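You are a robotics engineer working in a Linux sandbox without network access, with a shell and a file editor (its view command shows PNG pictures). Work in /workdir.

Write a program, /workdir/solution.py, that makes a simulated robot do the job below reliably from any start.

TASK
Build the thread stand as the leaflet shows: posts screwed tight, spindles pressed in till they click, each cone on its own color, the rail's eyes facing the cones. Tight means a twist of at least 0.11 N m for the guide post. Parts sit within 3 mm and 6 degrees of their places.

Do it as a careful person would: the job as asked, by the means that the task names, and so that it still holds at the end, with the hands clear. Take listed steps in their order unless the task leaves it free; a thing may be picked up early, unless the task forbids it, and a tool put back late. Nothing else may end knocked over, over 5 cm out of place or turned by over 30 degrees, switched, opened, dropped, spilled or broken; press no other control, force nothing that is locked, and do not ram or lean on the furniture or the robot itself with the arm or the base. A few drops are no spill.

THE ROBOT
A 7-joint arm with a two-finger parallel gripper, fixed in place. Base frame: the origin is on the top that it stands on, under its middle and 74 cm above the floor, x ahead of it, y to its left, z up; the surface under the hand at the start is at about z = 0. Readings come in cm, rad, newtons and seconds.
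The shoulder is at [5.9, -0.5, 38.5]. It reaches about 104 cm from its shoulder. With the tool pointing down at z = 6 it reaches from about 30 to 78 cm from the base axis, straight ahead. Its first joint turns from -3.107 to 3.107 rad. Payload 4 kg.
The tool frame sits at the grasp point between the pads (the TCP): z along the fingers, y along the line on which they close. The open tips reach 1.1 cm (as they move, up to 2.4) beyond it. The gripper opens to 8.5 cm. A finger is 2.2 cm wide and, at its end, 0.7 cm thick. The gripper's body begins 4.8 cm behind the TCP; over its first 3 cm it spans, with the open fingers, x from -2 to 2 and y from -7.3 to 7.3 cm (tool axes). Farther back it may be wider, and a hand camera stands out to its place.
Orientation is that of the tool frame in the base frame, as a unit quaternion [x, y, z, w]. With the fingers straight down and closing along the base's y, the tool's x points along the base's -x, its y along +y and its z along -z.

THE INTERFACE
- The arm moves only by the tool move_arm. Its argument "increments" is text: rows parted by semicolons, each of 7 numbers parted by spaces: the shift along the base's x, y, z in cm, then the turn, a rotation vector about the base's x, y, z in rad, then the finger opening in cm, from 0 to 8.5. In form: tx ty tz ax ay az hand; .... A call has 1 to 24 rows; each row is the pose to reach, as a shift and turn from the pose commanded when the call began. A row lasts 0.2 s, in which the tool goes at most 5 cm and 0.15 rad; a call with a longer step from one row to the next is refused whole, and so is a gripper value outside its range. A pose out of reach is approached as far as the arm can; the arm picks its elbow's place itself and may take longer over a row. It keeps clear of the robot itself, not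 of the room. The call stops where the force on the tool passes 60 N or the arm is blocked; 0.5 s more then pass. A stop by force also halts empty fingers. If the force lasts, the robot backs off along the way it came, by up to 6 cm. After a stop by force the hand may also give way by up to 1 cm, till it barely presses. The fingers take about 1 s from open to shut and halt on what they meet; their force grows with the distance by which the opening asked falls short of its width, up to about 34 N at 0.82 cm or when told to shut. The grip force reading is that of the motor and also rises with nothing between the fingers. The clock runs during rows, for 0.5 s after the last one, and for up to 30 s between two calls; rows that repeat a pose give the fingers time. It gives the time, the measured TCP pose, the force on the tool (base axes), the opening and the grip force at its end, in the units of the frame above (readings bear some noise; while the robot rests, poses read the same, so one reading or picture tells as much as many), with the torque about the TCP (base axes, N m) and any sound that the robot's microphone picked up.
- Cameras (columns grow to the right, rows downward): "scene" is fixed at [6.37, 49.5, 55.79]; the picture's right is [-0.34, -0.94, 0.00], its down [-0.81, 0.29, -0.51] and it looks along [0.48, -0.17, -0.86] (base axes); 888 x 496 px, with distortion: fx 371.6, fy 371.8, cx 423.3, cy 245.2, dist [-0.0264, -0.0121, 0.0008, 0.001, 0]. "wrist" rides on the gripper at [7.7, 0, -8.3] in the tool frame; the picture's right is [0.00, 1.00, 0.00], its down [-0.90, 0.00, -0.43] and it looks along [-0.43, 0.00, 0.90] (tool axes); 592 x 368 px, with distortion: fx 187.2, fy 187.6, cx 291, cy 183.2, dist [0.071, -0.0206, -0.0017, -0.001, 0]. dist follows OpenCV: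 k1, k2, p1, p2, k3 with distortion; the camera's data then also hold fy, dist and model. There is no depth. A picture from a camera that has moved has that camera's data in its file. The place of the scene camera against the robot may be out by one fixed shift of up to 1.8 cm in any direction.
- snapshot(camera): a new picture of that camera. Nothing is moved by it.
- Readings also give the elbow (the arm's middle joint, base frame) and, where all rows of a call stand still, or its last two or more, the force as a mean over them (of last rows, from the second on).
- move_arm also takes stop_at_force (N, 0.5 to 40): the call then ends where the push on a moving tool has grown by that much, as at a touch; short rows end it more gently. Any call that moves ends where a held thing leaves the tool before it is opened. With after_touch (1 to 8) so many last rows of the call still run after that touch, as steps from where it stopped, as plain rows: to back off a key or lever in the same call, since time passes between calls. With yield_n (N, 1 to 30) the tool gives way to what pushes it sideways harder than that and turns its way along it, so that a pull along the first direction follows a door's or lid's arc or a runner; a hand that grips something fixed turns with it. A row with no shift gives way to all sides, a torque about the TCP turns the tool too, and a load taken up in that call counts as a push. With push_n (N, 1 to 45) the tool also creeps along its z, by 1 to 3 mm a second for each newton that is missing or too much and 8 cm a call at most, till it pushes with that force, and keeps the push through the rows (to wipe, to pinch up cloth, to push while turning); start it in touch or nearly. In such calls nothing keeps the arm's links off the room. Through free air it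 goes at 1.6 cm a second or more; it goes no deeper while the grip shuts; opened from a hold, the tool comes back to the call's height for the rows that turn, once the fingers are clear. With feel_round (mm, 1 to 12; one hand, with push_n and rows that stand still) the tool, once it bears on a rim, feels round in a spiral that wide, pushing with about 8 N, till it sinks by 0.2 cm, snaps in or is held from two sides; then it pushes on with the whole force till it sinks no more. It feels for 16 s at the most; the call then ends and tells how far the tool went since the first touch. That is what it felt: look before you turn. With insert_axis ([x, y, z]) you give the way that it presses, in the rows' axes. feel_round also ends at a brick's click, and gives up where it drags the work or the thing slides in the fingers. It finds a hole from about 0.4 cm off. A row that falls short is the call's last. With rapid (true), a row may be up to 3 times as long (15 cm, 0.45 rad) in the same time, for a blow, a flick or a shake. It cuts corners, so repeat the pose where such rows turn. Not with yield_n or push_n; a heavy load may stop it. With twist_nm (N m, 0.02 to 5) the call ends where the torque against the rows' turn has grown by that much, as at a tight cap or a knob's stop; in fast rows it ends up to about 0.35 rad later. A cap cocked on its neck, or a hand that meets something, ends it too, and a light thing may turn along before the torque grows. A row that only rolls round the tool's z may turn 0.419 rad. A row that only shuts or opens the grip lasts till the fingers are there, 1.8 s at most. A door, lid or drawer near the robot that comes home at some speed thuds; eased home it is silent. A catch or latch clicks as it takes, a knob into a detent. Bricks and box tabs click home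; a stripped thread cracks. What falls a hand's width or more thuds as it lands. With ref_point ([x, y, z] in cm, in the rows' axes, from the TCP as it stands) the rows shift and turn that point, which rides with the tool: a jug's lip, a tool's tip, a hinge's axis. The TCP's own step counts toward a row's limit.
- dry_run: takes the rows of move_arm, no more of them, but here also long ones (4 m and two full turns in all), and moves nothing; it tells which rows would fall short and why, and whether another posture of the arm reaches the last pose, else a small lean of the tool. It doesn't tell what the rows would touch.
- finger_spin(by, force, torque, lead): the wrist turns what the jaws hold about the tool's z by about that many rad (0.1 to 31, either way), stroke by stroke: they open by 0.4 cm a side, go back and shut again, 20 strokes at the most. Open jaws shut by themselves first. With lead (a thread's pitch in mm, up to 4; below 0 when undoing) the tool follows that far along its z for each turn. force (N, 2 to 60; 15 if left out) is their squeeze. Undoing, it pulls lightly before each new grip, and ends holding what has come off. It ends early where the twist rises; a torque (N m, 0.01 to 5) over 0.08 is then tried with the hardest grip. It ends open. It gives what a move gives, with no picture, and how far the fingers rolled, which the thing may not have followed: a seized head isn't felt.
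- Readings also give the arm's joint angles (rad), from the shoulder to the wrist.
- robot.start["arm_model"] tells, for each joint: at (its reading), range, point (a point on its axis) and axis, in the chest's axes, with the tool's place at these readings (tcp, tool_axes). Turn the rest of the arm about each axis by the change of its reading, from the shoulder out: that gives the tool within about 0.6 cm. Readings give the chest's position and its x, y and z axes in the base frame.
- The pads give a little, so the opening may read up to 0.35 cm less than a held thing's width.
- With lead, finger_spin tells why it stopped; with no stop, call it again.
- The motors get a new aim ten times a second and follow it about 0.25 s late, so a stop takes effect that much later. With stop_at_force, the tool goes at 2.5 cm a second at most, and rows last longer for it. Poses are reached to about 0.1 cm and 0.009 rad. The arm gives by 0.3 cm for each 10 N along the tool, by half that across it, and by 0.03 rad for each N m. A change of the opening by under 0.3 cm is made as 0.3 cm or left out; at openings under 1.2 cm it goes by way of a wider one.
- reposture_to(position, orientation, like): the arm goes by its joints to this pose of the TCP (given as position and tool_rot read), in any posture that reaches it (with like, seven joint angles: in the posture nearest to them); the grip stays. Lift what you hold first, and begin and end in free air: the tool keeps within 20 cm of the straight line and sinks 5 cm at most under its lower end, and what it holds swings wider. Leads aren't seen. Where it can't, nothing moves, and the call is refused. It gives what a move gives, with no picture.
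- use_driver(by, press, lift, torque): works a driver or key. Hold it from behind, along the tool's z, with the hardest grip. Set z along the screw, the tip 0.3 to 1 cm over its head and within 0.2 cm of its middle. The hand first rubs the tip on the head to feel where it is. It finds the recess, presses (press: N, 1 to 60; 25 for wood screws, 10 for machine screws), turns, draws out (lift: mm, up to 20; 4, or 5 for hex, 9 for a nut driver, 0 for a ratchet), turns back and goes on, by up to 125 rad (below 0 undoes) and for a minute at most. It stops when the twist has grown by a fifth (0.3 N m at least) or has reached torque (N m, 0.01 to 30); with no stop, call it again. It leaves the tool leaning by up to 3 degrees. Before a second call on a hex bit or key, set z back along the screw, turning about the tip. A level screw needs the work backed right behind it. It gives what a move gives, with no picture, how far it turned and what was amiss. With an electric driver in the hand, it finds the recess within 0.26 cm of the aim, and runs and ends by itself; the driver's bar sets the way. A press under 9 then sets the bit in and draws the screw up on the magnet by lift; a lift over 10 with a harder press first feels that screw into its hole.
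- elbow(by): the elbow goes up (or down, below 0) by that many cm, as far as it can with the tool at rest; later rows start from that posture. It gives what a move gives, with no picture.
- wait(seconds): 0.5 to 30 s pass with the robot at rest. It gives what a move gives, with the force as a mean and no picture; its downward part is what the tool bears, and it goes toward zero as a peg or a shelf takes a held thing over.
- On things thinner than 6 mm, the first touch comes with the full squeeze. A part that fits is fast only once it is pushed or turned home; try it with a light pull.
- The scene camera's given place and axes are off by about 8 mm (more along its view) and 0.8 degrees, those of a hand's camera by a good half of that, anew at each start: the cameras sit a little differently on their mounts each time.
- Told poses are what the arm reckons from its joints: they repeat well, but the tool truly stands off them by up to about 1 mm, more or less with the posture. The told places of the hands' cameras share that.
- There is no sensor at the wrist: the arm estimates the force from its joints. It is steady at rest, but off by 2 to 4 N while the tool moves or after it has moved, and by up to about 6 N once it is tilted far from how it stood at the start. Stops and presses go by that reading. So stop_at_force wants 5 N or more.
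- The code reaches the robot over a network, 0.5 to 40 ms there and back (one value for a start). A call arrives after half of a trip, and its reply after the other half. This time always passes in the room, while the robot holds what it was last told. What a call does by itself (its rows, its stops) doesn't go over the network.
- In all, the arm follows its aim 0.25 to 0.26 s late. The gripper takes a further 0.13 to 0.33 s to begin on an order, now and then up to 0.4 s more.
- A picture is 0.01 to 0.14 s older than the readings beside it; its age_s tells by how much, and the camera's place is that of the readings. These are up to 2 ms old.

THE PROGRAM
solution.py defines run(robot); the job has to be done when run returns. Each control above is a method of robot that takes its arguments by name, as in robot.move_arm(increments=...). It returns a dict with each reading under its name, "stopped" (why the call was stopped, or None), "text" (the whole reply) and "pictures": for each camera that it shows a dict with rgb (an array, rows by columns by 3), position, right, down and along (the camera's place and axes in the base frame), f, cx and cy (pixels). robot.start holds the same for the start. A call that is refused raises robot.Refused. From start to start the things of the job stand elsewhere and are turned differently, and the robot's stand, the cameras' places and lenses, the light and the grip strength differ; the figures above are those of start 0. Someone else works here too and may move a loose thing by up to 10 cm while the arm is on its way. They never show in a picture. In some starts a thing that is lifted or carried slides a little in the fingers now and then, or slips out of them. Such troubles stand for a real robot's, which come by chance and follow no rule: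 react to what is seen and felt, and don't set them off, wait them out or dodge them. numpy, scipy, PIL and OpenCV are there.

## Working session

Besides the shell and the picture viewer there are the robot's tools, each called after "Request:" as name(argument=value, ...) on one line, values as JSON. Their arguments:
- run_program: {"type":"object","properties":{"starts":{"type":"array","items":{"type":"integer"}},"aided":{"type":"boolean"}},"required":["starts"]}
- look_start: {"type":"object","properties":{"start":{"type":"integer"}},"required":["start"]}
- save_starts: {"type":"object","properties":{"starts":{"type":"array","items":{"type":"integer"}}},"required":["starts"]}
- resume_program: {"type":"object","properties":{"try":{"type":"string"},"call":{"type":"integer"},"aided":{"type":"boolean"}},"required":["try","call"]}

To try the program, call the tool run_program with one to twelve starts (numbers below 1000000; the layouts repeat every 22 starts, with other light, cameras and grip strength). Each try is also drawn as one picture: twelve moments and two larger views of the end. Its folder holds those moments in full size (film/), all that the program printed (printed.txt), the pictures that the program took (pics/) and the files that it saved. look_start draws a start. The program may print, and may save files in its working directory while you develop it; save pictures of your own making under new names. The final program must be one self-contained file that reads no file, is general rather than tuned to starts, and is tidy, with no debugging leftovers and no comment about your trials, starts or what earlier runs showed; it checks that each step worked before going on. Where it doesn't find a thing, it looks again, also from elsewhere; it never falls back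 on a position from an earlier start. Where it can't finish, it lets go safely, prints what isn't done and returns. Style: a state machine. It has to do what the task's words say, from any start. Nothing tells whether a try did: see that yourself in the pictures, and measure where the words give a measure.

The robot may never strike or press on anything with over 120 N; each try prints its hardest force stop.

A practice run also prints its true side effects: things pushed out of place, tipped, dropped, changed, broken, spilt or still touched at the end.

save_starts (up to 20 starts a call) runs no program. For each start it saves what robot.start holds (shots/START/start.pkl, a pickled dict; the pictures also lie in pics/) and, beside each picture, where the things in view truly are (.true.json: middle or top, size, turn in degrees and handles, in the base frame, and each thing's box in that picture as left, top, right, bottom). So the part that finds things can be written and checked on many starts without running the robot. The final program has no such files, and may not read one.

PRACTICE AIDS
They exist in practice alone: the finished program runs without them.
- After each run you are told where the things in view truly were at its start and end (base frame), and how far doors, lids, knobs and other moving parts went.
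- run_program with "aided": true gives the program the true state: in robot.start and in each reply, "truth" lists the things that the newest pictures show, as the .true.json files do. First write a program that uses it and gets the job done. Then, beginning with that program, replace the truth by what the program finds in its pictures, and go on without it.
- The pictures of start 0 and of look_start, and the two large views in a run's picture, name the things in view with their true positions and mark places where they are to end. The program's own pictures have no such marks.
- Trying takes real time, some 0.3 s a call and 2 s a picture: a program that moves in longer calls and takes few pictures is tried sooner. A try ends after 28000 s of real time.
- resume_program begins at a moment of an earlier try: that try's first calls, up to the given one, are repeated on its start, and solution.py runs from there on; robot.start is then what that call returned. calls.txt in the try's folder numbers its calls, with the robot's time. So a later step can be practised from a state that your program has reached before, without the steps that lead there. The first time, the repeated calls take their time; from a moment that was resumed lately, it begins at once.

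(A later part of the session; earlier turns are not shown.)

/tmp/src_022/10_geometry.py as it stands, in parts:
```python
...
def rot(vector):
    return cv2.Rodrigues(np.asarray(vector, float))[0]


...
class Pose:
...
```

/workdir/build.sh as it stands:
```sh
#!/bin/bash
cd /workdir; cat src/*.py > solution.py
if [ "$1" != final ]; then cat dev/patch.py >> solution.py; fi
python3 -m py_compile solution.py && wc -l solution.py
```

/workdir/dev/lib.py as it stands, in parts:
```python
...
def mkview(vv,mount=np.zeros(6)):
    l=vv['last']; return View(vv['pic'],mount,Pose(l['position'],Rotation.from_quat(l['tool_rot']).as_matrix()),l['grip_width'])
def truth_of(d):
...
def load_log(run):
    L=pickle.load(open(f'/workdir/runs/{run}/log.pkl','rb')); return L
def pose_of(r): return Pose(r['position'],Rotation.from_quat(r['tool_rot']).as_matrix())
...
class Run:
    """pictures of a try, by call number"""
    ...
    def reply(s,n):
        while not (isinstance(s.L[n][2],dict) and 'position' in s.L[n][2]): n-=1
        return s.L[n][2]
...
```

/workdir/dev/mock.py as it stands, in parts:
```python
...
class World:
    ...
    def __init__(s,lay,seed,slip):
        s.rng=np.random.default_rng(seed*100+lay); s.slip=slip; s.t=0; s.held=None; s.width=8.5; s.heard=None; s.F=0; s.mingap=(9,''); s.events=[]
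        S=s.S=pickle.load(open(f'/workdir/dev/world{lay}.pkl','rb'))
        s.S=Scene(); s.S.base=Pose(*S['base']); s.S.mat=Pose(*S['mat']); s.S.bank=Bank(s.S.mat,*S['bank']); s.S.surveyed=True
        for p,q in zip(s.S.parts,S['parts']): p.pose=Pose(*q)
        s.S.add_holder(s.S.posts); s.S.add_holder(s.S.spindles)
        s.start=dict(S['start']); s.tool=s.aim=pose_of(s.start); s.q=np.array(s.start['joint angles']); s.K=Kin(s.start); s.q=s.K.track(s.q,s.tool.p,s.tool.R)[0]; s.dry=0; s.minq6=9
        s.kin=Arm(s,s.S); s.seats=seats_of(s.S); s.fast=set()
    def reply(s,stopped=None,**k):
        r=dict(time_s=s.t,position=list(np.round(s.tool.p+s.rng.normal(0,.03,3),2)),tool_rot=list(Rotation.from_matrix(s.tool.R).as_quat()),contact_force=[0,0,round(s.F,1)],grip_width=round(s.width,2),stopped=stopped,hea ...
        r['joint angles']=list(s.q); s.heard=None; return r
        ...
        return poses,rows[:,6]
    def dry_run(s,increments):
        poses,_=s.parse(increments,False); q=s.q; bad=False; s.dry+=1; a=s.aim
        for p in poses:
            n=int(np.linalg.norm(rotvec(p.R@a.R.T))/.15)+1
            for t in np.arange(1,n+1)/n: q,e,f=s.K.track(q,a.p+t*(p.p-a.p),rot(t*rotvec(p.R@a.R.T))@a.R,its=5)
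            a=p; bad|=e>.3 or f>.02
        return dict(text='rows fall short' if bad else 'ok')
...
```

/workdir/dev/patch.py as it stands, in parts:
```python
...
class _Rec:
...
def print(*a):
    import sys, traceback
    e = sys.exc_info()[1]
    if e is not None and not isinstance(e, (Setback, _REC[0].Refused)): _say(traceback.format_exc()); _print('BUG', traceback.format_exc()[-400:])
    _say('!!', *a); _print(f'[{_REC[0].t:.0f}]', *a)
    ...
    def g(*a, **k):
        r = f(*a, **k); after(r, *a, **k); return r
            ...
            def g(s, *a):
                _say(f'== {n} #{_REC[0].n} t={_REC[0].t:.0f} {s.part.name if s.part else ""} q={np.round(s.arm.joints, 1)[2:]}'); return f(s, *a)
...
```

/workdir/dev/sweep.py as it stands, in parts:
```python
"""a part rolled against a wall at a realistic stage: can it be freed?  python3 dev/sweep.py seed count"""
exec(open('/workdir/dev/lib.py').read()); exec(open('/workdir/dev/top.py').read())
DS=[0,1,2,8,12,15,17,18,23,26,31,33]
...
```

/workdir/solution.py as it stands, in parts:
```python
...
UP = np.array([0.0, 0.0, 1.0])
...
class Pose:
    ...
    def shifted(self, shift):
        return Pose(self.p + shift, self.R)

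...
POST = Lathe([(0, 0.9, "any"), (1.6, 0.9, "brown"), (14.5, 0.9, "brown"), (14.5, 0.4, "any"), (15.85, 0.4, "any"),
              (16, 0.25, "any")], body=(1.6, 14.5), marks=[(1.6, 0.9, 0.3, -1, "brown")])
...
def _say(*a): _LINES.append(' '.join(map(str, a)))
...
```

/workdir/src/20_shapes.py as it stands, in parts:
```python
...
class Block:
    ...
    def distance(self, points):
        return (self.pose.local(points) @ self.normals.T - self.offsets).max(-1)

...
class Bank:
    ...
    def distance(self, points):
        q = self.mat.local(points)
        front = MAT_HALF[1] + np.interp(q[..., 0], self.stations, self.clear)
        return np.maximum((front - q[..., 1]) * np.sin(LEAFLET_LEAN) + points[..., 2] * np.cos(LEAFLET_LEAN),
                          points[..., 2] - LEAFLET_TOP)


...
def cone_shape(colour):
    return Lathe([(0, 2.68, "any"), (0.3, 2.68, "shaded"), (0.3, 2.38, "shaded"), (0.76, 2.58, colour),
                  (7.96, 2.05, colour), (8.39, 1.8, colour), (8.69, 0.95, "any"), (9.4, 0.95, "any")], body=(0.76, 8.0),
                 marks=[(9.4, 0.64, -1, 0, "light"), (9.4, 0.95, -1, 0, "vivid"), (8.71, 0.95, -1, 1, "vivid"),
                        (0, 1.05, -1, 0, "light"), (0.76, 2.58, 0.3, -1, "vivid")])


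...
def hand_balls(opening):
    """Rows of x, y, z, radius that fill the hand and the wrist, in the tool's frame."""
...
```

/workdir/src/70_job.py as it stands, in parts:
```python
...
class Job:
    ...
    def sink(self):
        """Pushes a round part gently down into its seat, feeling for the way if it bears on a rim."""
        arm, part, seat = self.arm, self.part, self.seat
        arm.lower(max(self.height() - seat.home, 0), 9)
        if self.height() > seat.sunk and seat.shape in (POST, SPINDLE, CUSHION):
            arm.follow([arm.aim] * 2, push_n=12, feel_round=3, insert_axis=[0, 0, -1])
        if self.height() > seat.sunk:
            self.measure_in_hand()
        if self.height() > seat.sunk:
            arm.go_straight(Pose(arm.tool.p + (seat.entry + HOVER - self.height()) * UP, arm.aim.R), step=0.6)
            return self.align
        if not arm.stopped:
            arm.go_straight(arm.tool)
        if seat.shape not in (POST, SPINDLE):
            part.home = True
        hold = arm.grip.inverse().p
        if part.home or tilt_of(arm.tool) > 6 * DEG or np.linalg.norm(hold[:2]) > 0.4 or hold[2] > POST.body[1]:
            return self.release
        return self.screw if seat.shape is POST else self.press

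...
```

```bash
cd /workdir && python3 - <<'E'
exec(open('dev/lib.py').read())
R=Run('023_start5')
for n in range(260,270):
    name,kw,r=R.L[n]; print(n,name,R.calls[n][0],r.get('position'),r.get('contact_force'),r.get('joint angles'),r.get('elbow'))
P0=pose_of(R.reply(267)); b=hand_balls(8.5)
for row in R.L[268][1]['increments'].split(';'):
    v=np.array(row.split(),float); P=Pose(P0.p+v[:3],rot(v[3:6])@P0.R); g=(cone_shape('yellow').distance(P(b[:,:3])-[19.3,48.0,1.3])-b[:,3]); print(P.p,P.axis,round(g.min(),2),b[g.argmin()])
E
grep -l "not where\|not seen where\|missing" runs/0*_start5/trace.txt runs/0*_start49/trace.txt
```

```text
260 dry_run 636.7 None None None None
261 move_arm 638.2 [15.79, 58.89, 16.31] [-0.1, 0.6, -0.4] [1.503, 0.941, -0.014, 1.189, 0.25, 1.066, -1.904] [8.82, 33.89, 63.3]
262 move_arm 639.9 [15.82, 58.9, 16.32] [-0.1, 0.6, -0.5] [1.503, 0.941, -0.016, 1.189, 0.25, 1.066, -1.904] [8.9, 33.9, 63.29]
263 snapshot 639.9 None None None None
264 dry_run 640.0 None None None None
265 move_arm 641.9 [21.89, 57.06, 17.43] [-0.4, -1.0, -0.8] [1.098, 0.866, -0.18, 1.339, -0.082, 0.888, -1.817] [21.1, 28.21, 65.8]
266 snapshot 641.9 None None None None
267 dry_run 642.4 None None None None
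268 move_arm 647.1 [21.11, 56.42, 13.78] [1.3, -1.5, -0.5] [1.108, 1.133, -0.52, 0.969, 0.457, 1.349, -0.251] [23.5, 33.7, 56.61]
269 snapshot 647.1 None None None None
[21.889 57.014 17.241] [-0.173  0.107 -0.979] 6.5 [0.7   4.63  0.692 0.42 ]
[21.852 56.981 17.059] [-0.183  0.09  -0.979] 6.27 [0.7   4.63  0.692 0.42 ]
[21.815 56.947 16.877] [-0.191  0.071 -0.979] 6.09 [0.7   4.63  0.692 0.42 ]
[21.778 56.914 16.695] [-0.197  0.052 -0.979] 5.95 [0.7   4.63  0.692 0.42 ]
[21.741 56.881 16.513] [-0.201  0.033 -0.979] 5.87 [0.7   4.63  0.692 0.42 ]
[21.704 56.847 16.331] [-0.204  0.013 -0.979] 5.77 [0.    4.63  0.692 0.42 ]
[21.666 56.814 16.149] [-0.204 -0.007 -0.979] 5.64 [-0.7    4.63   0.692  0.42 ]
[21.629 56.781 15.967] [-0.203 -0.027 -0.979] 5.55 [-0.7    4.63   0.692  0.42 ]
[21.592 56.747 15.785] [-0.199 -0.047 -0.979] 5.52 [-0.7    4.63   0.692  0.42 ]
[21.555 56.714 15.604] [-0.194 -0.066 -0.979] 5.55 [-0.7    4.63   0.692  0.42 ]
[21.518 56.681 15.422] [-0.186 -0.085 -0.979] 5.63 [-0.7    4.63   0.692  0.42 ]
[21.481 56.647 15.24 ] [-0.177 -0.103 -0.979] 5.76 [-0.7    4.63   0.692  0.42 ]
[21.444 56.614 15.058] [-0.167 -0.12  -0.979] 5.93 [-0.7    4.63   0.692  0.42 ]
[21.407 56.581 14.876] [-0.154 -0.135 -0.979] 6.13 [-0.7    4.63   0.692  0.42 ]
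[21.37  56.547 14.694] [-0.14  -0.15  -0.979] 6.3 [-0.7    4.63   0.692  0.42 ]
[21.332 56.514 14.512] [-0.125 -0.163 -0.979] 6.5 [-0.7    4.63   0.692  0.42 ]
[21.295 56.481 14.33 ] [-0.108 -0.175 -0.979] 6.72 [-0.7    4.63   0.692  0.42 ]
[21.258 56.448 14.148] [-0.091 -0.184 -0.979] 6.96 [-0.7    4.63   0.692  0.42 ]
[21.221 56.414 13.966] [-0.072 -0.193 -0.979] 7.21 [-0.7    4.63   0.692  0.42 ]
[21.184 56.381 13.785] [-0.053 -0.199 -0.979] 7.46 [-0.7    4.63   0.692  0.42 ]
[21.184 56.381 13.785] [-0.053 -0.199 -0.979] 7.46 [-0.7    4.63   0.692  0.42 ]
runs/018_start5/trace.txt
runs/022_start5/trace.txt
runs/023_start5/trace.txt
```

```bash
cd /workdir && cat > dev/trial2.py <<'E'

# ---- dev: grips posts higher than believed
_LIMIT = 262
_Job = Job
class Job(_Job):
    k = None
    def grip(s):
        arm, part, plan = s.arm, s.part, s.plan
        if s.k is None: s.k = int(abs(s.robot.start['position'][0] * 100 + s.robot.start['position'][1] * 300))
        if part.shape is not POST or not plan.goal: return _Job.grip(s)
        s.k += 1; d = [0.8, 1.5, 2.1, 2.6][s.k % 4]; _say('   HIGHER', d); _print('higher', d, end=' ')
        plan.pick = plan.pick.shifted(d * UP)
        return _Job.grip(s)
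_p0 = _patch
def _patch():
    global Job
    T, Job = Job, _Job; _p0(); Job = T
E
./build.sh; cat dev/trial2.py >> solution.py
```

```text
2144 solution.py
```

Request:
run_program(starts=[0,2,3,4,9,11,12,15], aided=true)

```text
start 0: the program ran to its end; ended at 263 s after 67 calls; force stops 0; side effects: stand post1 is still touched; picture: runs/024_start0/film.png
truly, at the start (base frame, cm): thread stand base middle [35.4, 42.1, 3.2], turned -37.0 degrees; quilting cone middle [33.7, 74.4, 6.0], turned -74.0 degrees; quilting cone middle [13.0, 56.8, 6.0], turned 27.0 degrees; quilting cone middle [7.6, 66.3, 6.0], turned 170.0 degrees; thread guide rail middle [57.1, 48.8, 2.0], turned -81.0 degrees; round pincushion middle [13.6, 75.7, 3.4], turned -57.0 degrees; cone spindle middle [63.4, 36.7, 5.6], turned -44.0 degrees; cone spindle middle [58.2, 31.2, 5.6], turned -44.0 degrees; cone spindle middle [53.1, 25.8, 5.6], turned -44.0 degrees; guide post middle [65.8, 26.1, 9.3], turned -44.0 degrees; guide post middle [59.6, 19.6, 9.3], turned -44.0 degrees; red cloth weight middle [26.5, -14.2, 5.0], turned -45.0 degrees
truly, at the end (base frame, cm): thread stand base middle [35.4, 42.4, 3.2], turned -35.0 degrees; quilting cone middle [33.7, 74.4, 6.0], turned -74.0 degrees; quilting cone middle [13.0, 56.9, 6.0], turned 27.0 degrees; quilting cone middle [7.6, 66.4, 6.0], turned 170.0 degrees; thread guide rail middle [57.1, 48.8, 2.0], turned -81.0 degrees; round pincushion middle [13.6, 75.8, 3.4], turned -57.0 degrees; cone spindle middle [63.4, 36.7, 5.6], turned -44.0 degrees; cone spindle middle [58.2, 31.2, 5.6], turned -44.0 degrees; cone spindle middle [53.1, 25.8, 5.6], turned -44.0 degrees; guide post middle [65.8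, 26.1, 9.3], turned -44.0 degrees; guide post middle [26.9, 53.8, 11.9], turned 4.0 degrees; thread stand project board middle [41.2, 49.6, 1.4], turned 136.0 degrees
higher 0.8 guide@251 higher 1.5 OUT OF TIME
real 1220s cpu 52s calls 68 robot 263 {'snapshot': 25, 'dry_run': 55, 'move_arm': 321, 'elbow': 7, 'finger_spin': 626}

start 2: the program ran to its end; ended at 263 s after 87 calls; force stops 0; side effects: none; picture: runs/024_start2/film.png
truly, at the start (base frame, cm): thread stand base middle [48.3, 36.3, 3.2], turned 134.0 degrees; quilting cone middle [30.8, 57.1, 6.0], turned 16.0 degrees; quilting cone middle [49.6, 66.6, 6.0], turned -63.0 degrees; quilting cone middle [40.2, 64.9, 6.0], turned 132.0 degrees; thread guide rail middle [64.2, 39.9, 2.0], turned 115.0 degrees; round pincushion middle [24.1, 79.1, 2.2], turned -130.0 degrees; cone spindle middle [73.3, 25.8, 5.6], turned -46.0 degrees; cone spindle middle [68.0, 20.6, 5.6], turned -46.0 degrees; cone spindle middle [62.6, 15.3, 5.6], turned -46.0 degrees; guide post middle [75.3, 15.2, 9.3], turned -46.0 degrees; guide post middle [68.9, 8.9, 9.3], turned -46.0 degrees; thread stand leaflet middle [26.3, 19.5, 13.3], turned 133.0 degrees; thread stand project board middle [51.5, 39.5, 1.4], turned 134.0 degrees
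truly, at the end (base frame, cm): thread stand base middle [48.3, 36.2, 3.2], turned 134.0 degrees; quilting cone middle [30.8, 57.1, 6.0], turned 16.0 degrees; quilting cone middle [49.6, 66.6, 6.0], turned -63.0 degrees; quilting cone middle [40.2, 64.9, 6.0], turned 132.0 degrees; thread guide rail middle [64.2, 39.9, 2.0], turned 115.0 degrees; round pincushion middle [24.1, 79.1, 2.2], turned -130.0 degrees; cone spindle middle [73.3, 25.8, 5.6], turned -46.0 degrees; cone spindle middle [68.0, 20.6, 5.6], turned -46.0 degrees; cone spindle middle [62.6, 15.3, 5.6], turned -46.0 degrees; guide post middle [40.2, 38.0, 12.3], turned 0.0 degrees; guide post middle [54.5, 23.4, 11.9], turned -31.0 degrees; thread stand project board middle [51.5, 39.5, 1.4], turned 134.0 degrees; thread stand leaflet middle [26.3, 19.5, 13.3], turned 133.0 degrees
higher 0.8 [88] the guide post has slid in the fingers
guide@226 higher 1.5 [238] the guide post has slid in the fingers
OUT OF TIME
real 1217s cpu 55s calls 88 robot 263 {'snapshot': 29, 'dry_run': 61, 'move_arm': 324, 'finger_spin': 615}

start 3: the program ran to its end; ended at 264 s after 90 calls; force stops 0; side effects: stand post1 is still touched; picture: runs/024_start3/film.png
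truly, at the start (base frame, cm): thread stand base middle [36.4, 39.7, 3.2], turned 135.0 degrees; quilting cone middle [29.3, 70.0, 6.0], turned 46.0 degrees; quilting cone middle [6.2, 71.3, 6.0], turned 88.0 degrees; quilting cone middle [23.9, 77.8, 6.0], turned 151.0 degrees; thread guide rail middle [46.9, 54.1, 2.0], turned 174.0 degrees; round pincushion middle [36.0, 66.8, 3.4], turned 24.0 degrees; cone spindle middle [61.5, 29.4, 5.6], turned -45.0 degrees; cone spindle middle [56.2, 24.1, 5.6], turned -45.0 degrees; cone spindle middle [50.8, 18.8, 5.6], turned -45.0 degrees; guide post middle [63.6, 18.8, 9.3], turned -45.0 degrees; guide post middle [57.2, 12.4, 9.3], turned -45.0 degrees; thread stand leaflet middle [13.6, 20.0, 13.3], turned 132.0 degrees; thread stand project board middle [39.6, 42.9, 1.4], turned 135.0 degrees
truly, at the end (base frame, cm): thread stand base middle [36.4, 39.7, 3.2], turned 135.0 degrees; quilting cone middle [29.3, 70.0, 6.0], turned 46.0 degrees; quilting cone middle [6.2, 71.3, 6.0], turned 88.0 degrees; quilting cone middle [23.9, 77.8, 6.0], turned 151.0 degrees; thread guide rail middle [46.9, 54.1, 2.0], turned 174.0 degrees; round pincushion middle [36.0, 66.8, 3.4], turned 24.0 degrees; cone spindle middle [61.5, 29.4, 5.6], turned -45.0 degrees; cone spindle middle [56.2, 24.1, 5.6], turned -45.0 degrees; cone spindle middle [50.8, 18.8, 5.6], turned -45.0 degrees; guide post middle [28.3, 41.4, 12.3], turned -1.0 degrees; guide post middle [42.7, 26.9, 11.9], turned -30.0 degrees; thread stand project board middle [39.6, 42.9, 1.4], turned 135.0 degrees; thread stand leaflet middle [13.6, 20.0, 13.3], turned 132.0 degrees
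higher 2.6 [89] the guide post has slid in the fingers
guide@236 higher 0.8 OUT OF TIME
real 1288s cpu 60s calls 91 robot 264 {'snapshot': 31, 'dry_run': 64, 'move_arm': 342, 'finger_spin': 649}

start 4: the program ran to its end; ended at 263 s after 80 calls; force stops 0; side effects: stand post1 is still touched; picture: runs/024_start4/film.png
truly, at the start (base frame, cm): thread stand base middle [31.8, 44.6, 3.2], turned 135.0 degrees; quilting cone middle [18.4, 77.3, 6.0], turned -115.0 degrees; quilting cone middle [3.8, 66.9, 6.0], turned 141.0 degrees; quilting cone middle [28.3, 63.2, 6.0], turned 134.0 degrees; thread guide rail middle [43.1, 55.9, 2.0], turned 135.0 degrees; round pincushion middle [13.3, 45.8, 3.4], turned -131.0 degrees; cone spindle middle [56.9, 34.3, 5.6], turned -45.0 degrees; cone spindle middle [51.6, 29.0, 5.6], turned -45.0 degrees; cone spindle middle [46.3, 23.7, 5.6], turned -45.0 degrees; guide post middle [59.0, 23.7, 9.3], turned -45.0 degrees; guide post middle [52.7, 17.3, 9.3], turned -45.0 degrees; thread stand project board middle [35.0, 47.7, 1.4], turned 135.0 degrees; thread stand leaflet middle [13.6, 19.6, 13.3], turned 135.0 degrees
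truly, at the end (base frame, cm): thread stand base middle [31.8, 44.5, 3.2], turned 135.0 degrees; quilting cone middle [18.4, 77.3, 6.0], turned -115.0 degrees; quilting cone middle [3.8, 66.9, 6.0], turned 141.0 degrees; quilting cone middle [28.3, 63.2, 6.0], turned 134.0 degrees; thread guide rail middle [43.1, 55.9, 2.0], turned 135.0 degrees; round pincushion middle [13.3, 45.8, 3.4], turned -131.0 degrees; cone spindle middle [56.9, 34.3, 5.6], turned -45.0 degrees; cone spindle middle [51.6, 29.0, 5.6], turned -45.0 degrees; cone spindle middle [46.3, 23.7, 5.6], turned -45.0 degrees; guide post middle [25.6, 47.9, 14.9], turned 0.0 degrees; guide post middle [38.2, 31.8, 11.9], turned -12.0 degrees; thread stand project board middle [35.0, 47.7, 1.4], turned 135.0 degrees; thread stand leaflet middle [13.6, 19.6, 13.3], turned 135.0 degrees
higher 1.5 [88] the guide post has slid in the fingers
guide@230 higher 2.1 [242] the guide post has slid in the fingers
OUT OF TIME
real 1288s cpu 54s calls 81 robot 263 {'snapshot': 31, 'dry_run': 63, 'move_arm': 373, 'finger_spin': 638}

start 9: the program ran to its end; ended at 265 s after 81 calls; force stops 0; side effects: none; picture: runs/024_start9/film.png
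truly, at the start (base frame, cm): thread stand base middle [37.1, 46.3, 3.2], turned 135.0 degrees; quilting cone middle [17.0, 50.7, 6.0], turned 132.0 degrees; quilting cone middle [9.8, 62.0, 6.0], turned 4.0 degrees; quilting cone middle [33.8, 76.1, 6.0], turned -71.0 degrees; thread guide rail middle [47.9, 61.9, 2.0], turned -40.0 degrees; round pincushion middle [21.4, 62.2, 3.4], turned -144.0 degrees; cone spindle middle [62.2, 36.0, 5.6], turned -45.0 degrees; cone spindle middle [56.9, 30.7, 5.6], turned -45.0 degrees; cone spindle middle [51.6, 25.4, 5.6], turned -45.0 degrees; guide post middle [64.3, 25.4, 9.3], turned -45.0 degrees; guide post middle [57.9, 19.0, 9.3], turned -45.0 degrees; thread stand leaflet middle [16.4, 26.8, 13.3], turned 135.0 degrees; thread stand project board middle [40.3, 49.5, 1.4], turned 135.0 degrees
truly, at the end (base frame, cm): thread stand base middle [37.1, 46.3, 3.2], turned 135.0 degrees; quilting cone middle [17.0, 50.7, 6.0], turned 132.0 degrees; quilting cone middle [9.8, 62.0, 6.0], turned 4.0 degrees; quilting cone middle [33.8, 76.1, 6.0], turned -71.0 degrees; thread guide rail middle [47.9, 61.9, 2.0], turned -40.0 degrees; round pincushion middle [21.4, 62.2, 3.4], turned -144.0 degrees; cone spindle middle [62.2, 36.0, 5.6], turned -45.0 degrees; cone spindle middle [56.9, 30.7, 5.6], turned -45.0 degrees; cone spindle middle [51.6, 25.4, 5.6], turned -45.0 degrees; guide post middle [64.3, 25.4, 9.3], turned -45.0 degrees; guide post middle [43.5, 33.5, 11.9], turned -25.0 degrees; thread stand project board middle [40.3, 49.5, 1.4], turned 135.0 degrees
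higher 2.1 [86] the guide post has slid in the fingers
guide@256 higher 2.6 OUT OF TIME
real 1247s cpu 58s calls 82 robot 265 {'snapshot': 28, 'dry_run': 54, 'move_arm': 368, 'finger_spin': 605}

start 11: the program ran to its end; ended at 264 s after 78 calls; force stops 0; side effects: stand post1 is still touched; picture: runs/024_start11/film.png
truly, at the start (base frame, cm): thread stand base middle [47.3, 31.6, 3.2], turned 122.0 degrees; quilting cone middle [27.3, 70.5, 6.0], turned 61.0 degrees; quilting cone middle [23.4, 45.1, 6.0], turned -7.0 degrees; quilting cone middle [12.2, 73.9, 2.2], turned 37.0 degrees; thread guide rail middle [55.6, 45.1, 2.0], turned 135.0 degrees; round pincushion middle [36.4, 73.0, 3.4], turned 73.0 degrees; cone spindle middle [69.6, 23.7, 5.6], turned -45.0 degrees; cone spindle middle [64.3, 18.3, 5.6], turned -45.0 degrees; cone spindle middle [59.0, 13.0, 5.6], turned -45.0 degrees; guide post middle [71.8, 13.1, 9.3], turned -45.0 degrees; guide post middle [65.4, 6.7, 9.3], turned -45.0 degrees; thread stand leaflet middle [26.5, 14.0, 13.3], turned 135.0 degrees
truly, at the end (base frame, cm): thread stand base middle [47.3, 31.6, 3.2], turned 122.0 degrees; quilting cone middle [27.3, 70.5, 6.0], turned 61.0 degrees; quilting cone middle [23.4, 45.1, 6.0], turned -7.0 degrees; quilting cone middle [12.2, 73.9, 2.2], turned 37.0 degrees; thread guide rail middle [55.6, 45.1, 2.0], turned 135.0 degrees; round pincushion middle [36.4, 73.0, 3.4], turned 73.0 degrees; cone spindle middle [69.6, 23.7, 5.6], turned -45.0 degrees; guide post middle [39.8, 35.0, 12.3], turned -15.0 degrees; guide post middle [50.7, 17.8, 11.9], turned -28.0 degrees; thread stand project board middle [47.6, 37.0, 1.4], turned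 135.0 degrees; thread stand leaflet middle [26.5, 14.0, 13.3], turned 135.0 degrees
higher 0.8 guide@238 higher 1.5 [248] the guide post has slid in the fingers
OUT OF TIME
real 1202s cpu 53s calls 79 robot 264 {'snapshot': 28, 'dry_run': 60, 'move_arm': 274, 'elbow': 7, 'finger_spin': 647}

start 12: the program ran to its end; ended at 322 s after 89 calls; force stops 0; side effects: none; picture: runs/024_start12/film.png
truly, at the start (base frame, cm): thread stand base middle [33.2, 44.6, 3.2], turned 134.0 degrees; quilting cone middle [29.7, 70.1, 6.0], turned -140.0 degrees; quilting cone middle [27.6, 79.1, 6.0], turned -166.0 degrees; quilting cone middle [22.4, 65.3, 6.0], turned -87.0 degrees; thread guide rail middle [39.0, 56.8, 2.0], turned -55.0 degrees; round pincushion middle [9.2, 52.8, 3.4], turned -41.0 degrees; cone spindle middle [58.1, 34.0, 5.6], turned -46.0 degrees; cone spindle middle [52.8, 28.8, 5.6], turned -46.0 degrees; cone spindle middle [47.4, 23.6, 5.6], turned -46.0 degrees; guide post middle [60.1, 23.4, 9.3], turned -46.0 degrees; guide post middle [53.7, 17.1, 9.3], turned -46.0 degrees; dress form middle [47.4, -40.3, 42.4], turned to -0.0 degrees (shut 0.0, open 360.0)
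truly, at the end (base frame, cm): thread stand base middle [33.2, 44.6, 3.2], turned 134.0 degrees; quilting cone middle [29.7, 70.1, 6.0], turned -140.0 degrees; quilting cone middle [27.6, 79.1, 6.0], turned -166.0 degrees; quilting cone middle [22.4, 65.3, 6.0], turned -87.0 degrees; thread guide rail middle [39.0, 56.8, 2.0], turned -55.0 degrees; round pincushion middle [9.2, 52.8, 3.4], turned -41.0 degrees; cone spindle middle [58.1, 34.0, 5.6], turned -46.0 degrees; cone spindle middle [52.8, 28.8, 5.6], turned -46.0 degrees; cone spindle middle [47.4, 23.6, 5.6], turned -46.0 degrees; guide post middle [25.1, 46.4, 12.1], turned -162.0 degrees; guide post middle [39.4, 31.8, 11.9], turned -30.0 degrees; thread stand project board middle [36.4, 47.7, 1.4], turned 134.0 degrees; thread stand leaflet middle [17.9, 20.8, 13.3], turned 132.0 degrees
truly, parts that move: dress form turns from 0 (shut) to 360 (open) degrees: -0 at the start, -0 to -0 on the way, -0 at the end
higher 2.6 [87] the guide post has slid in the fingers
guide@233 higher 0.8 OUT OF TIME
real 1494s cpu 53s calls 90 robot 322 {'snapshot': 28, 'dry_run': 56, 'move_arm': 286, 'elbow': 7, 'finger_spin': 929}

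start 15: the program ran to its end; ended at 262 s after 86 calls; force stops 0; side effects: stand post1 is still touched; picture: runs/024_start15/film.png
truly, at the start (base frame, cm): thread stand base middle [46.1, 40.0, 3.2], turned 122.0 degrees; quilting cone middle [30.5, 66.2, 6.0], turned -156.0 degrees; quilting cone middle [19.6, 48.0, 6.0], turned -173.0 degrees; quilting cone middle [34.0, 80.7, 6.0], turned -126.0 degrees; thread guide rail middle [49.5, 61.6, 2.0], turned -46.0 degrees; round pincushion middle [13.3, 63.6, 3.4], turned -163.0 degrees; cone spindle middle [67.5, 30.8, 5.6], turned -45.0 degrees; cone spindle middle [62.2, 25.5, 5.6], turned -45.0 degrees; cone spindle middle [56.9, 20.2, 5.6], turned -45.0 degrees; guide post middle [69.6, 20.2, 9.3], turned -45.0 degrees; guide post middle [63.3, 13.8, 9.3], turned -45.0 degrees; red cloth weight middle [30.0, -17.7, 5.0], turned -45.0 degrees; folded baby t-shirt middle [27.7, -20.0, 3.0], turned -44.0 degrees; thread stand leaflet middle [16.8, 26.9, 13.3], turned 134.0 degrees
truly, at the end (base frame, cm): thread stand base middle [46.1, 40.1, 3.2], turned 122.0 degrees; quilting cone middle [30.5, 66.2, 6.0], turned -156.0 degrees; quilting cone middle [19.6, 48.0, 6.0], turned -173.0 degrees; quilting cone middle [34.0, 80.7, 6.0], turned -126.0 degrees; thread guide rail middle [49.5, 61.6, 2.0], turned -46.0 degrees; round pincushion middle [13.3, 63.6, 3.4], turned -163.0 degrees; cone spindle middle [67.5, 30.8, 5.6], turned -45.0 degrees; cone spindle middle [62.2, 25.5, 5.6], turned -45.0 degrees; guide post middle [40.3, 44.6, 14.8], turned -15.0 degrees; guide post middle [49.5, 26.2, 11.9], turned -28.0 degrees; thread stand project board middle [45.6, 44.2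, 1.4], turned 135.0 degrees; thread stand leaflet middle [16.8, 26.9, 13.3], turned 134.0 degrees
higher 1.5 [86] the guide post has slid in the fingers
guide@236 higher 2.1 [254] the guide post has slid in the fingers
OUT OF TIME
real 1129s cpu 48s calls 87 robot 262 {'snapshot': 28, 'dry_run': 55, 'move_arm': 254, 'elbow': 6, 'finger_spin': 605}
```

```bash
cd /workdir && for s in 0 9; do echo "--- $s"; awk '/HIGHER/{c=1} c' runs/024_start$s/trace.txt | grep -v "== choose" | cut -c1-175 | head -48; done
```

```text
--- 0
   HIGHER 0.8
== grip #38 t=82 guide post q=[-0.1  1.3  0.   1.1  0.7]
   #40 move_a {'stop_a': 12} [59.47, 19.65, 14.9] F [-0.4, -1.4, 0.0] w 3.63   
== lift #41 t=88 guide post q=[-0.   1.4  0.   0.9  0.7]
   held #43 q=0.53 slid [ 0.02 -0.09  0.2 ] [-0.06  0.01 -0.  ] at [59.4  19.69 12.45] err [-0.1   0.09  0.65] tilt 0.8/0
== carry #43 t=89 guide post q=[-0.   1.3  0.   1.   0.7]
== align #45 t=95 guide post q=[-0.2  1.3  0.2  1.   0.5]
   held #46 q=0.68 slid [-0.06 -0.1   0.83] [-0.28  0.13 -0.01] at [26.81 53.59 14.07] err [-0.19 -0.11 -0.03] tilt 0.4/0
   base True [31.04 41.9   3.91] -36.99 [-0.22 -0.18  0.01]
== gauge #46 t=95 guide post q=[-0.2  1.3  0.2  1.   0.5]
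   #48 move_a {'stop_a': 7} [25.99, 52.07, 17.54] F [-1.1, -1.0, -0.5] w 1.76 stopped in row 7: the force on the tool changed by as much a  
== align #50 t=100 guide post q=[-0.2  1.3  0.2  1.   0.5]
   held #51 q=0.76 slid [-0.05  0.    0.03] [ 0.17 -0.38  0.  ] at [27.04 53.55 14.82] err [-0.16 -0.15 -0.08] tilt 0.2/0
   base True [31.03 41.97  3.91] -36.77 [-0.23 -0.1   0.01]
== sink #52 t=102 guide post q=[-0.2  1.3  0.2  1.   0.5]
   #53 move_a {'stop_a': 9} [27.0, 53.88, 18.64] F [-1.8, 0.8, -1.7] w 1.76 stopped in row 7: the force on the tool changed by as much a  
   #54 move_a {'push_n': 12, 'feel_r': 3} [26.91, 53.85, 17.91] F [-0.5, -8.1, 5.5] w 1.76   
   #55 move_a {} [26.95, 53.89, 17.93] F [-1.3, -11.0, 17.8] w 1.76   
   sunk -> screw h=0.37 off [-0.15 -0.2 ]
== screw #55 t=122 guide post q=[-0.2  1.3  0.2  1.   0.5]
   #56 finger {'by': 31, 'lead': 1.0, 'torque': 0.25} [26.87, 53.82, 17.67] F [-1.6, -1.2, -0.6] w 2.65   16.581
   #57 finger {'by': 31, 'lead': 1.0, 'torque': 0.25} [26.85, 53.82, 17.64] F [-0.8, -1.0, -1.6] w 2.65 the twist at the wrist rose to the torque asked for  8.308
== release #57 t=248 guide post q=[-0.1  1.3  0.1  1.  -0.6]
== verify #60 t=251 guide post q=[-0.1  1.2  0.1  1.1 -0.6]
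   base True [31.05 42.2   3.91] -35.20 [-0.21 -0.06  0.01]
   measure #60 guide post q=0.71 at [26.73 53.78 11.89] err [-0.17 -0.02 -0.01] tilt 0.1/0
   seated True off [ 0.01 -0.05]
== accept #60 t=251 guide post q=[-0.1  1.2  0.1  1.1 -0.6]
== make_plan #60 t=251 guide post q=[-0.1  1.2  0.1  1.1 -0.6]
   plan roll -38 tilt 1 hold [ 0.   0.  12.8] -> seated True [43.44 42.06  4.31] roll -33 tilt 0
== approach #60 t=251 guide post q=[-0.1  1.2  0.1  1.1 -0.6]
   base True [30.99 42.32  3.91] -35.28 [-0.27  0.06  0.01]
   measure #64 guide post q=0.76 at [65.7  26.15  9.3 ] err [-0.1   0.05 -0.  ] tilt 0.4/0
   HIGHER 1.5
== grip #64 t=257 guide post q=[ 0.1  0.8 -0.1  1.3 -0.6]
   #66 move_a {'stop_a': 12} [65.64, 26.16, 15.52] F [-0.6, -1.3, 0.2] w 3.63   
== lift #67 t=263 guide post q=[ 0.1  0.9 -0.1  1.2 -0.6]
--- 9
   HIGHER 2.1
== grip #36 t=80 guide post q=[-0.3  1.4  0.2  1.1  0.6]
   #38 move_a {'stop_a': 12} [58.12, 19.13, 16.18] F [-1.4, 0.6, -2.5] w 3.67   
== lift #39 t=85 guide post q=[-0.2  1.4  0.2  0.9  0.5]
   held #41 q=0.63 slid [-0.08  0.05  3.21] [0.14 3.28 0.01] at [58.13 19.03  9.76] err [ 0.13  0.13 -1.14] tilt 3.6/1
!! the guide post has slid in the fingers
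== carry #41 t=86 guide post q=[-0.2  1.4  0.2  0.9  0.5]
== align #44 t=91 guide post q=[-0.3  1.6  0.2  1.   0.4]
   held #45 q=0.70 slid [-0.12  0.04 -1.03] [ 0.14 -0.07 -0.  ] at [43.61 33.46 15.89] err [ 0.11  0.06 -0.11] tilt 0.2/0
   base True [41.31 45.78  3.82] 134.76 [ 0.12  0.07 -0.08]
== gauge #45 t=91 guide post q=[-0.3  1.6  0.2  1.   0.4]
   #47 move_a {'stop_a': 7} [45.02, 35.1, 18.78] F [-0.6, 0.3, -1.5] w 1.76 stopped in row 12: the force on the tool changed by as much   
== align #49 t=98 guide post q=[-0.3  1.6  0.2  0.9  0.4]
   held #50 q=0.76 slid [-0.08  0.01  0.01] [ 0.04 -0.31  0.  ] at [43.5  33.47 14.83] err [ 0.1  -0.03 -0.07] tilt 0.4/1
   base True [41.3  45.75  3.82] 134.79 [ 0.1   0.03 -0.08]
== sink #51 t=100 guide post q=[-0.3  1.6  0.3  0.9  0.4]
   #52 move_a {'stop_a': 9} [43.48, 33.83, 19.95] F [-2.5, 2.2, -1.7] w 1.76 stopped in row 6: the force on the tool changed by as much a  
   #53 move_a {'push_n': 12, 'feel_r': 3} [43.32, 34.07, 19.84] F [0.1, -1.2, 6.4] w 1.76   
   held #54 q=0.79 slid [-0.13  0.03 -0.05] [-0.13 -1.28 -0.01] at [43.39 33.69 12.93] err [ 0.09 -0.01 -0.17] tilt 1.8/2
   sunk -> align h=2.42 off [0.6  0.25]
== align #55 t=120 guide post q=[-0.3  1.6  0.3  0.9  0.4]
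   held #56 q=0.83 slid [-0.    0.03 -0.04] [-0.1  -0.07 -0.01] at [42.99 34.03 14.28] err [ 0.09  0.03 -0.12] tilt 1.8/2
   base True [41.29 45.78  3.82] 134.80 [ 0.1   0.06 -0.08]
== sink #58 t=122 guide post q=[-0.3  1.6  0.2  0.9  0.4]
   #59 move_a {'stop_a': 9} [43.49, 33.65, 19.07] F [-0.7, 1.0, 0.2] w 1.76 stopped in row 10: the force on the tool changed by as much   
   sunk -> release h=0.37 off [-0.05  0.01]
== release #59 t=124 guide post q=[-0.3  1.6  0.3  0.8  0.4]
== verify #62 t=128 guide post q=[-0.3  1.6  0.2  0.9  0.4]
   base True [41.29 45.72  3.82] 134.79 [ 0.09  0.   -0.08]
   measure #62 guide post q=0.75 at [43.52 33.57 12.29] err [ 0.02  0.07 -0.01] tilt 0.1/0
   seated True off [ 0.01 -0.04]
== make_plan #62 t=128 guide post q=[-0.3  1.6  0.2  0.9  0.4]
   plan roll 33 tilt 0 hold [ 0.   0.  12.8] None
== approach #62 t=128 guide post q=[-0.3  1.6  0.2  0.9  0.4]
   base True [41.29 45.74  3.82] 134.81 [ 0.09  0.02 -0.08]
   measure #66 guide post q=0.75 at [43.52 33.58 12.29] err [ 0.02  0.08 -0.01] tilt 0.1/0
== grip #66 t=130 guide post q=[-0.3  1.5  0.2  1.   0.4]
   #68 move_a {'stop_a': 12} [43.51, 33.52, 17.03] F [-1.1, 1.4, -1.7] w 3.64   
== sink #69 t=136 guide post q=[-0.3  1.6  0.3  0.8  0.4]
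   #70 move_a {'stop_a': 9} [43.46, 33.52, 17.04] F [-2.0, 1.0, -1.3] w 1.76 stopped in row 4: the force on the tool changed by as much a  
   sunk -> screw h=0.42 off [0.02 0.06]
== screw #70 t=138 guide post q=[-0.3  1.6  0.3  0.8  0.4]
   #71 finger {'by': 31, 'lead': 1.0, 'torque': 0.25} [43.44, 33.55, 16.8] F [-0.9, 2.2, -1.4] w 2.64   16.755
   #72 finger {'by': 31, 'lead': 1.0, 'torque': 0.25} [43.44, 33.53, 16.76] F [-1.5, 1.1, -1.9] w 2.64 the twist at the wrist rose to the torque asked for  8.482
== release #72 t=253 guide post q=[ 0.3  1.6 -0.3  0.8 -1.5]
== verify #75 t=256 guide post q=[ 0.4  1.6 -0.3  1.  -1.6]
   base True [41.33 45.75  3.82] 134.77 [ 0.13  0.03 -0.08]
   measure #75 guide post q=0.81 at [43.56 33.51 11.89] err [ 0.06  0.01 -0.01] tilt 0.2/0
```

```bash
cd /workdir && python3 - <<'E'
exec(open('dev/lib.py').read())
for run,a,b in (('024_start9',44,60),('024_start0',45,56)):
    R=Run(run); print(run)
    for n in range(a,b):
        name,kw,r=R.L[n]
        T=[t for t in r.get('truth') or [] if t['name']=='guide post' and t['centre'][2]>10]
        if 'position' in r: print(n,name,r['position'],pose_of(r).axis,r['contact_force'],(kw.get('increments') or '').split(';')[-1],[(t['centre'],t['tilt']) for t in T])
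E
grep -c "feel_r" runs/024*/trace.txt runs/023*/trace.txt | tr '\n' ' '; grep -c "== gauge" runs/024*/trace.txt | tr '\n' ' '
```

```text
024_start9
44 move_arm [43.6, 33.6, 22.87] [-0.002 -0.001 -1.   ] [-2.5, 1.2, -1.5] -14.5403 14.5458 2.0625 -0.0029 -0.0005 0.2618 0.0000 [([43.5, 33.4, 16.0], 0)]
46 move_arm [44.95, 35.1, 22.89] [-0.003 -0.002 -1.   ] [-1.6, 0.7, -1.9] 1.3684 1.4949 0.0375 0.0000 0.0000 0.0000 0.0000 [([44.9, 34.9, 16.0], 0)]
47 move_arm [45.02, 35.1, 18.78] [-0.005 -0.004 -1.   ] [-0.6, 0.3, -1.5] 0.0000 0.0000 -6.5874 0.0000 0.0000 0.0000 0.0000 [([44.9, 34.8, 11.9], 1)]
48 move_arm [44.95, 35.05, 21.82] [-0.002 -0.001 -1.   ] [-1.6, -1.2, -2.4] 0.0000 0.0000 3.0000 0.0000 0.0000 0.0000 0.0000 [([44.9, 34.8, 15.0], 1)]
49 move_arm [43.5, 33.69, 21.79] [-0.002 -0.001 -1.   ] [0.5, 2.7, -2.6] -1.4821 -1.3774 0.0400 0.0000 0.0000 0.0000 0.0000 [([43.4, 33.5, 14.9], 1)]
51 move_arm [43.45, 33.84, 20.38] [-0.002 -0.001 -1.   ] [-1.1, 0.7, -2.8] -0.0184 0.1181 -1.3340 0.0000 0.0000 0.0000 0.0000 [([43.4, 33.6, 13.5], 1)]
52 move_arm [43.48, 33.83, 19.95] [-0.004 -0.001 -1.   ] [-2.5, 2.2, -1.7] 0.0000 0.0000 -2.1940 0.0000 0.0000 0.0000 0.0000 [([43.4, 33.6, 13.1], 1)]
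53 move_arm [43.32, 34.07, 19.84] [ 0.009 -0.006 -1.   ] [0.1, -1.2, 6.4] 0.0000 0.0000 0.0000 0.0000 0.0000 0.0000 0.0000 [([43.3, 33.7, 13.1], 2)]
55 move_arm [42.95, 34.41, 21.15] [ 0.001 -0.004 -1.   ] [-1.4, 1.7, -1.2] -0.1600 0.2400 1.7818 0.0000 0.0000 0.0000 0.0000 [([42.9, 34.0, 14.4], 2)]
57 move_arm [42.94, 33.96, 21.2] [ 0.004  0.031 -1.   ] [-1.7, 1.5, -2.1] -0.0821 -0.4685 0.0122 0.0315 -0.0055 0.0000 0.0000 [([42.9, 33.9, 14.5], 0)]
58 move_arm [43.51, 33.59, 20.4] [ 0.002  0.03  -1.   ] [-1.8, 1.8, -1.0] 0.6026 -0.3202 -0.7621 0.0000 0.0000 0.0000 0.0000 [([43.5, 33.5, 13.7], 0)]
59 move_arm [43.49, 33.65, 19.07] [ 0.004  0.031 -1.   ] [-0.7, 1.0, 0.2] 0.0000 0.0000 -2.3000 0.0000 0.0000 0.0000 0.0000 [([43.5, 33.5, 12.3], 0)]
024_start0
45 move_arm [26.89, 53.66, 19.7] [-0.001  0.006 -1.   ] [-1.3, -0.3, -1.3] -32.5666 34.0346 2.2976 -0.0036 -0.0122 0.7854 0.0000 [([27.0, 53.7, 14.1], 0)]
47 move_arm [25.95, 52.08, 19.79] [ 0.     0.007 -1.   ] [-1.7, -1.5, -1.5] -0.9690 -1.5940 -0.0076 0.0000 0.0000 0.0000 0.0000 [([26.1, 52.1, 14.2], 0)]
48 move_arm [25.99, 52.07, 17.54] [-0.001  0.006 -1.   ] [-1.1, -1.0, -0.5] 0.0000 0.0000 -4.7480 0.0000 0.0000 0.0000 0.0000 [([26.0, 52.1, 11.9], 0)]
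49 move_arm [25.95, 52.04, 20.51] [ 0.     0.007 -1.   ] [-2.9, -1.5, -0.6] 0.0000 0.0000 3.0000 0.0000 0.0000 0.0000 0.0000 [([26.0, 52.1, 14.9], 0)]
50 move_arm [27.11, 53.66, 20.48] [-0.001  0.006 -1.   ] [-0.8, -0.2, -1.4] 1.1514 1.5863 -0.0300 0.0000 0.0000 0.0000 0.0000 [([27.2, 53.7, 14.9], 0)]
52 move_arm [27.0, 53.84, 19.2] [-0.001  0.006 -1.   ] [-1.3, -0.7, -0.8] -0.0788 0.2080 -1.2443 0.0000 0.0000 0.0000 0.0000 [([27.1, 53.8, 13.6], 0)]
53 move_arm [27.0, 53.88, 18.64] [ 0.002  0.006 -1.   ] [-1.8, 0.8, -1.7] 0.0000 0.0000 -2.2343 0.0000 0.0000 0.0000 0.0000 [([27.1, 53.8, 13.0], 1)]
54 move_arm [26.91, 53.85, 17.91] [-0.006 -0.001 -1.   ] [-0.5, -8.1, 5.5] 0.0000 0.0000 0.0000 0.0000 0.0000 0.0000 0.0000 [([27.0, 53.8, 12.3], 0)]
55 move_arm [26.95, 53.89, 17.93] [-0.008 -0.004 -1.   ] [-1.3, -11.0, 17.8] -0.0900 -0.0300 -0.7300 -0.0067 0.0076 0.0156 0.0000 [([27.0, 53.9, 12.3], 1)]
runs/024_start0/trace.txt:1 runs/024_start11/trace.txt:0 runs/024_start12/trace.txt:0 runs/024_start15/trace.txt:0 runs/024_start2/trace.txt:0 runs/024_start3/trace.txt:0 runs/024_start4/trace.txt:1 runs/024_start9/trace.txt:1 runs/023_start44/trace.txt:1 runs/023_start5/trace.txt:0 runs/023_start60/trace.txt:2 runs/023_start68/trace.txt:0 runs/023_start69/trace.txt:1 runs/023_start70/trace.txt:0 runs/023_start75/trace.txt:1 runs/023_start76/trace.txt:1 runs/023_start77/trace.txt:2 runs/023_start78/trace.txt:0 runs/023_start8/trace.txt:0 runs/023_start80/trace.txt:1 runs/024_start0/trace.txt:1 runs/024_start11/trace.txt:2 runs/024_start12/trace.txt:2 runs/024_start15/trace.txt:2 runs/024_start2/trace.txt:2 runs/024_start3/trace.txt:2 runs/024_start4/trace.txt:3 runs/024_start9/trace.txt:1 
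```

```bash
cd /workdir && python3 - <<'E'
exec(open('dev/lib.py').read())
import os
for run in sorted(os.listdir('runs')):
    if run[:3] not in('020','021','023','024'): continue
    L=load_log(run)
    for n,(name,kw,r) in enumerate(L):
        if 'feel_round' in kw:
            k=n-1
            while 'position' not in L[k][2]: k-=1
            m=n+1
            while 'position' not in L[m][2]: m+=1
            t=r['text']; i=t.find('feel')
            print(run[:3],run[9:],'w',r['grip_width'],'d',np.subtract(r['position'],L[k][2]['position']).round(2),'F',r['contact_force'],'dt',round(r['time_s']-L[k][2]['time_s']),(r['stopped'] or '-')[:28],'| next',L[m][0][:4],' '.join((L[m][1].get('increments') or '').split(';')[-1].split()[:3]),L[m][2]['contact_force'])
L=load_log('024_start0'); print(L[54][2]['text'][:900])
E
```

```text
020 44 w 1.77 d [-0.13 -0.1  -0.76] F [1.0, 5.1, 2.7] dt 18 - | next move 0.0000 0.0000 0.0000 [1.0, 4.9, 2.6]
020 45 w 4.37 d [ 0.02 -0.06 -0.68] F [1.8, 1.1, 2.3] dt 10 stopped in row 2: it sank an | next move 0.0000 0.0000 0.0000 [1.8, 1.4, 1.9]
020 49 w 4.39 d [-0.11 -0.17 -0.64] F [3.6, 2.6, 8.0] dt 17 - | next move -0.1100 -0.1700 -0.6400 [1.8, 0.5, 18.2]
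020 58 w 0.99 d [-0.06  0.   -1.03] F [5.0, 2.1, 7.8] dt 18 - | next move -0.0600 0.0000 -1.0300 [-0.5, -1.7, 25.9]
020 60 w 0.99 d [-0.14  0.11 -0.98] F [1.1, -0.7, 1.9] dt 10 stopped in row 2: it sank an | next move 0.0000 0.0000 -0.3500 [-0.1, -2.6, 8.4]
020 61 w 4.33 d [ 0.13 -0.17 -0.72] F [-0.7, -1.1, 2.4] dt 5 stopped in row 2: it sank an | next move 0.0000 0.0000 0.0000 [-0.7, -0.8, 1.2]
020 62 w 1.0 d [-0.17 -0.22 -0.99] F [1.3, -1.2, 1.3] dt 10 stopped in row 2: it sank an | next move 0.0000 0.0000 -0.3500 [-0.2, -3.0, 7.4]
020 65 w 4.36 d [-0.13 -0.06 -0.61] F [0.7, -1.5, 0.1] dt 13 stopped in row 2: it sank an | next move 0.0000 0.0000 0.0000 [0.7, -0.3, -0.5]
021 50 w 4.31 d [-0.08  0.09 -0.75] F [-0.3, -0.9, -0.7] dt 4 stopped in row 2: it sank an | next move 0.0000 0.0000 0.0000 [-0.5, -0.9, -1.0]
021 59 w 4.32 d [-0.05 -0.06 -0.66] F [0.7, -0.5, -0.2] dt 3 stopped in row 2: it sank an | next move 0.0000 0.0000 0.0000 [0.5, -0.3, -0.4]
021 65 w 0.99 d [ 0.31 -0.03 -0.12] F [2.2, 2.1, 5.7] dt 17 - | next move 0.3100 -0.0300 1.6910 [1.6, 0.0, -1.0]
021 65 w 0.99 d [ 0.31 -0.24 -1.21] F [0.8, -1.0, 1.7] dt 5 stopped in row 2: it sank an | next move 0.0000 0.0000 0.0000 [0.9, -0.5, 0.3]
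021 65 w 4.36 d [-0.05 -0.03 -0.63] F [1.5, -0.6, 0.1] dt 3 stopped in row 2: it sank an | next move 0.0000 0.0000 0.0000 [0.6, 0.5, 0.1]
021 8 w 1.76 d [-0.54 -0.51 -0.81] F [0.0, -0.8, 0.4] dt 14 stopped in row 2: it sank an | next move 0.0000 0.0000 0.0000 [-0.6, 0.0, -0.2]
021 8 w 1.01 d [-0.04  0.03 -1.03] F [0.0, -0.4, 1.2] dt 3 stopped in row 2: it sank an | next move 0.0000 0.0000 -0.3500 [-1.0, -2.7, 8.1]
023 44 w 4.4 d [-0.01 -0.1  -0.62] F [-10.9, 5.3, 9.2] dt 18 - | next move -0.0100 -0.1000 -0.6200 [-13.2, 5.3, 20.2]
023 60 w 0.99 d [-0.11 -0.01 -1.03] F [1.1, -2.8, 9.8] dt 18 - | next move -0.1100 -0.0100 -1.0300 [-1.5, -7.3, 27.3]
023 60 w 0.99 d [-0.2  -0.05 -1.09] F [2.3, 0.7, 2.1] dt 10 stopped in row 2: it sank an | next move 0.0000 0.0000 0.0000 [0.6, -0.8, 2.0]
023 69 w 1.0 d [-0.25 -0.16 -0.97] F [-2.0, -1.2, -0.3] dt 10 stopped in row 2: it sank an | next move 0.0000 0.0000 -0.3500 [-3.9, -2.7, 6.5]
023 75 w 4.35 d [-0.03 -0.05 -0.64] F [0.3, 0.5, -0.9] dt 3 stopped in row 2: it sank an | next move 0.0000 0.0000 0.0000 [0.3, 0.6, -0.6]
023 76 w 1.01 d [-0.19 -0.23 -1.01] F [0.7, 0.2, 1.2] dt 9 stopped in row 2: it sank an | next move 0.0000 0.0000 -0.3500 [-0.1, -1.3, 5.2]
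023 77 w 1.01 d [-0.14 -0.09 -1.1 ] F [0.5, -1.1, 2.4] dt 6 stopped in row 2: it sank an | next move 0.0000 0.0000 -0.3500 [-1.0, -2.6, 8.8]
023 77 w 1.01 d [-0.26 -0.27 -1.04] F [1.2, 0.7, 1.8] dt 10 stopped in row 2: it sank an | next move 0.0000 0.0000 -0.3500 [-0.8, -0.4, 8.2]
023 80 w 0.99 d [-0.07 -0.36 -0.98] F [-1.0, 0.6, 3.0] dt 9 stopped in row 2: it sank an | next move 0.0000 0.0000 -0.3500 [-2.2, -1.0, 9.3]
024 0 w 1.76 d [-0.09 -0.03 -0.73] F [-0.5, -8.1, 5.5] dt 18 - | next move -0.0900 -0.0300 -0.7300 [-1.3, -11.0, 17.8]
024 4 w 1.76 d [ 0.2  -0.28 -0.8 ] F [0.7, 0.5, 1.7] dt 8 stopped in row 2: it sank an | next fing  [-0.6, 0.2, 1.4]
024 9 w 1.76 d [-0.16  0.24 -0.11] F [0.1, -1.2, 6.4] dt 17 - | next move -0.1600 0.2400 1.7818 [-1.4, 1.7, -1.2]
time_s: 121.3
position: [26.91, 53.85, 17.91]
tool_rot: [0.603, 0.798, -0.002, -0.002]
contact_force: [-0.5, -8.1, 5.5]
mean force: [-1.85, -3.11, 6.41]
wrist_torque: [0.02, -0.25, 0.01]
grip_width: 1.76
grip_force: 33.8
joint angles: [1.073, 0.867, -0.236, 1.3, 0.208, 0.998, 0.506]
elbow: [21.79, 27.9, 65.8]
joints allow a turn about the tool's z of: [4.189, -2.967]
the tool went since the first touch: [-0.19, 0.09, -0.02]
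chest position: [-0.0, -0.02, 38.49]
chest axes: [[1.0, 0.0, 0.0001], [0.0, 1.0, 0.0001], [-0.0001, -0.0001, 1.0]]
```

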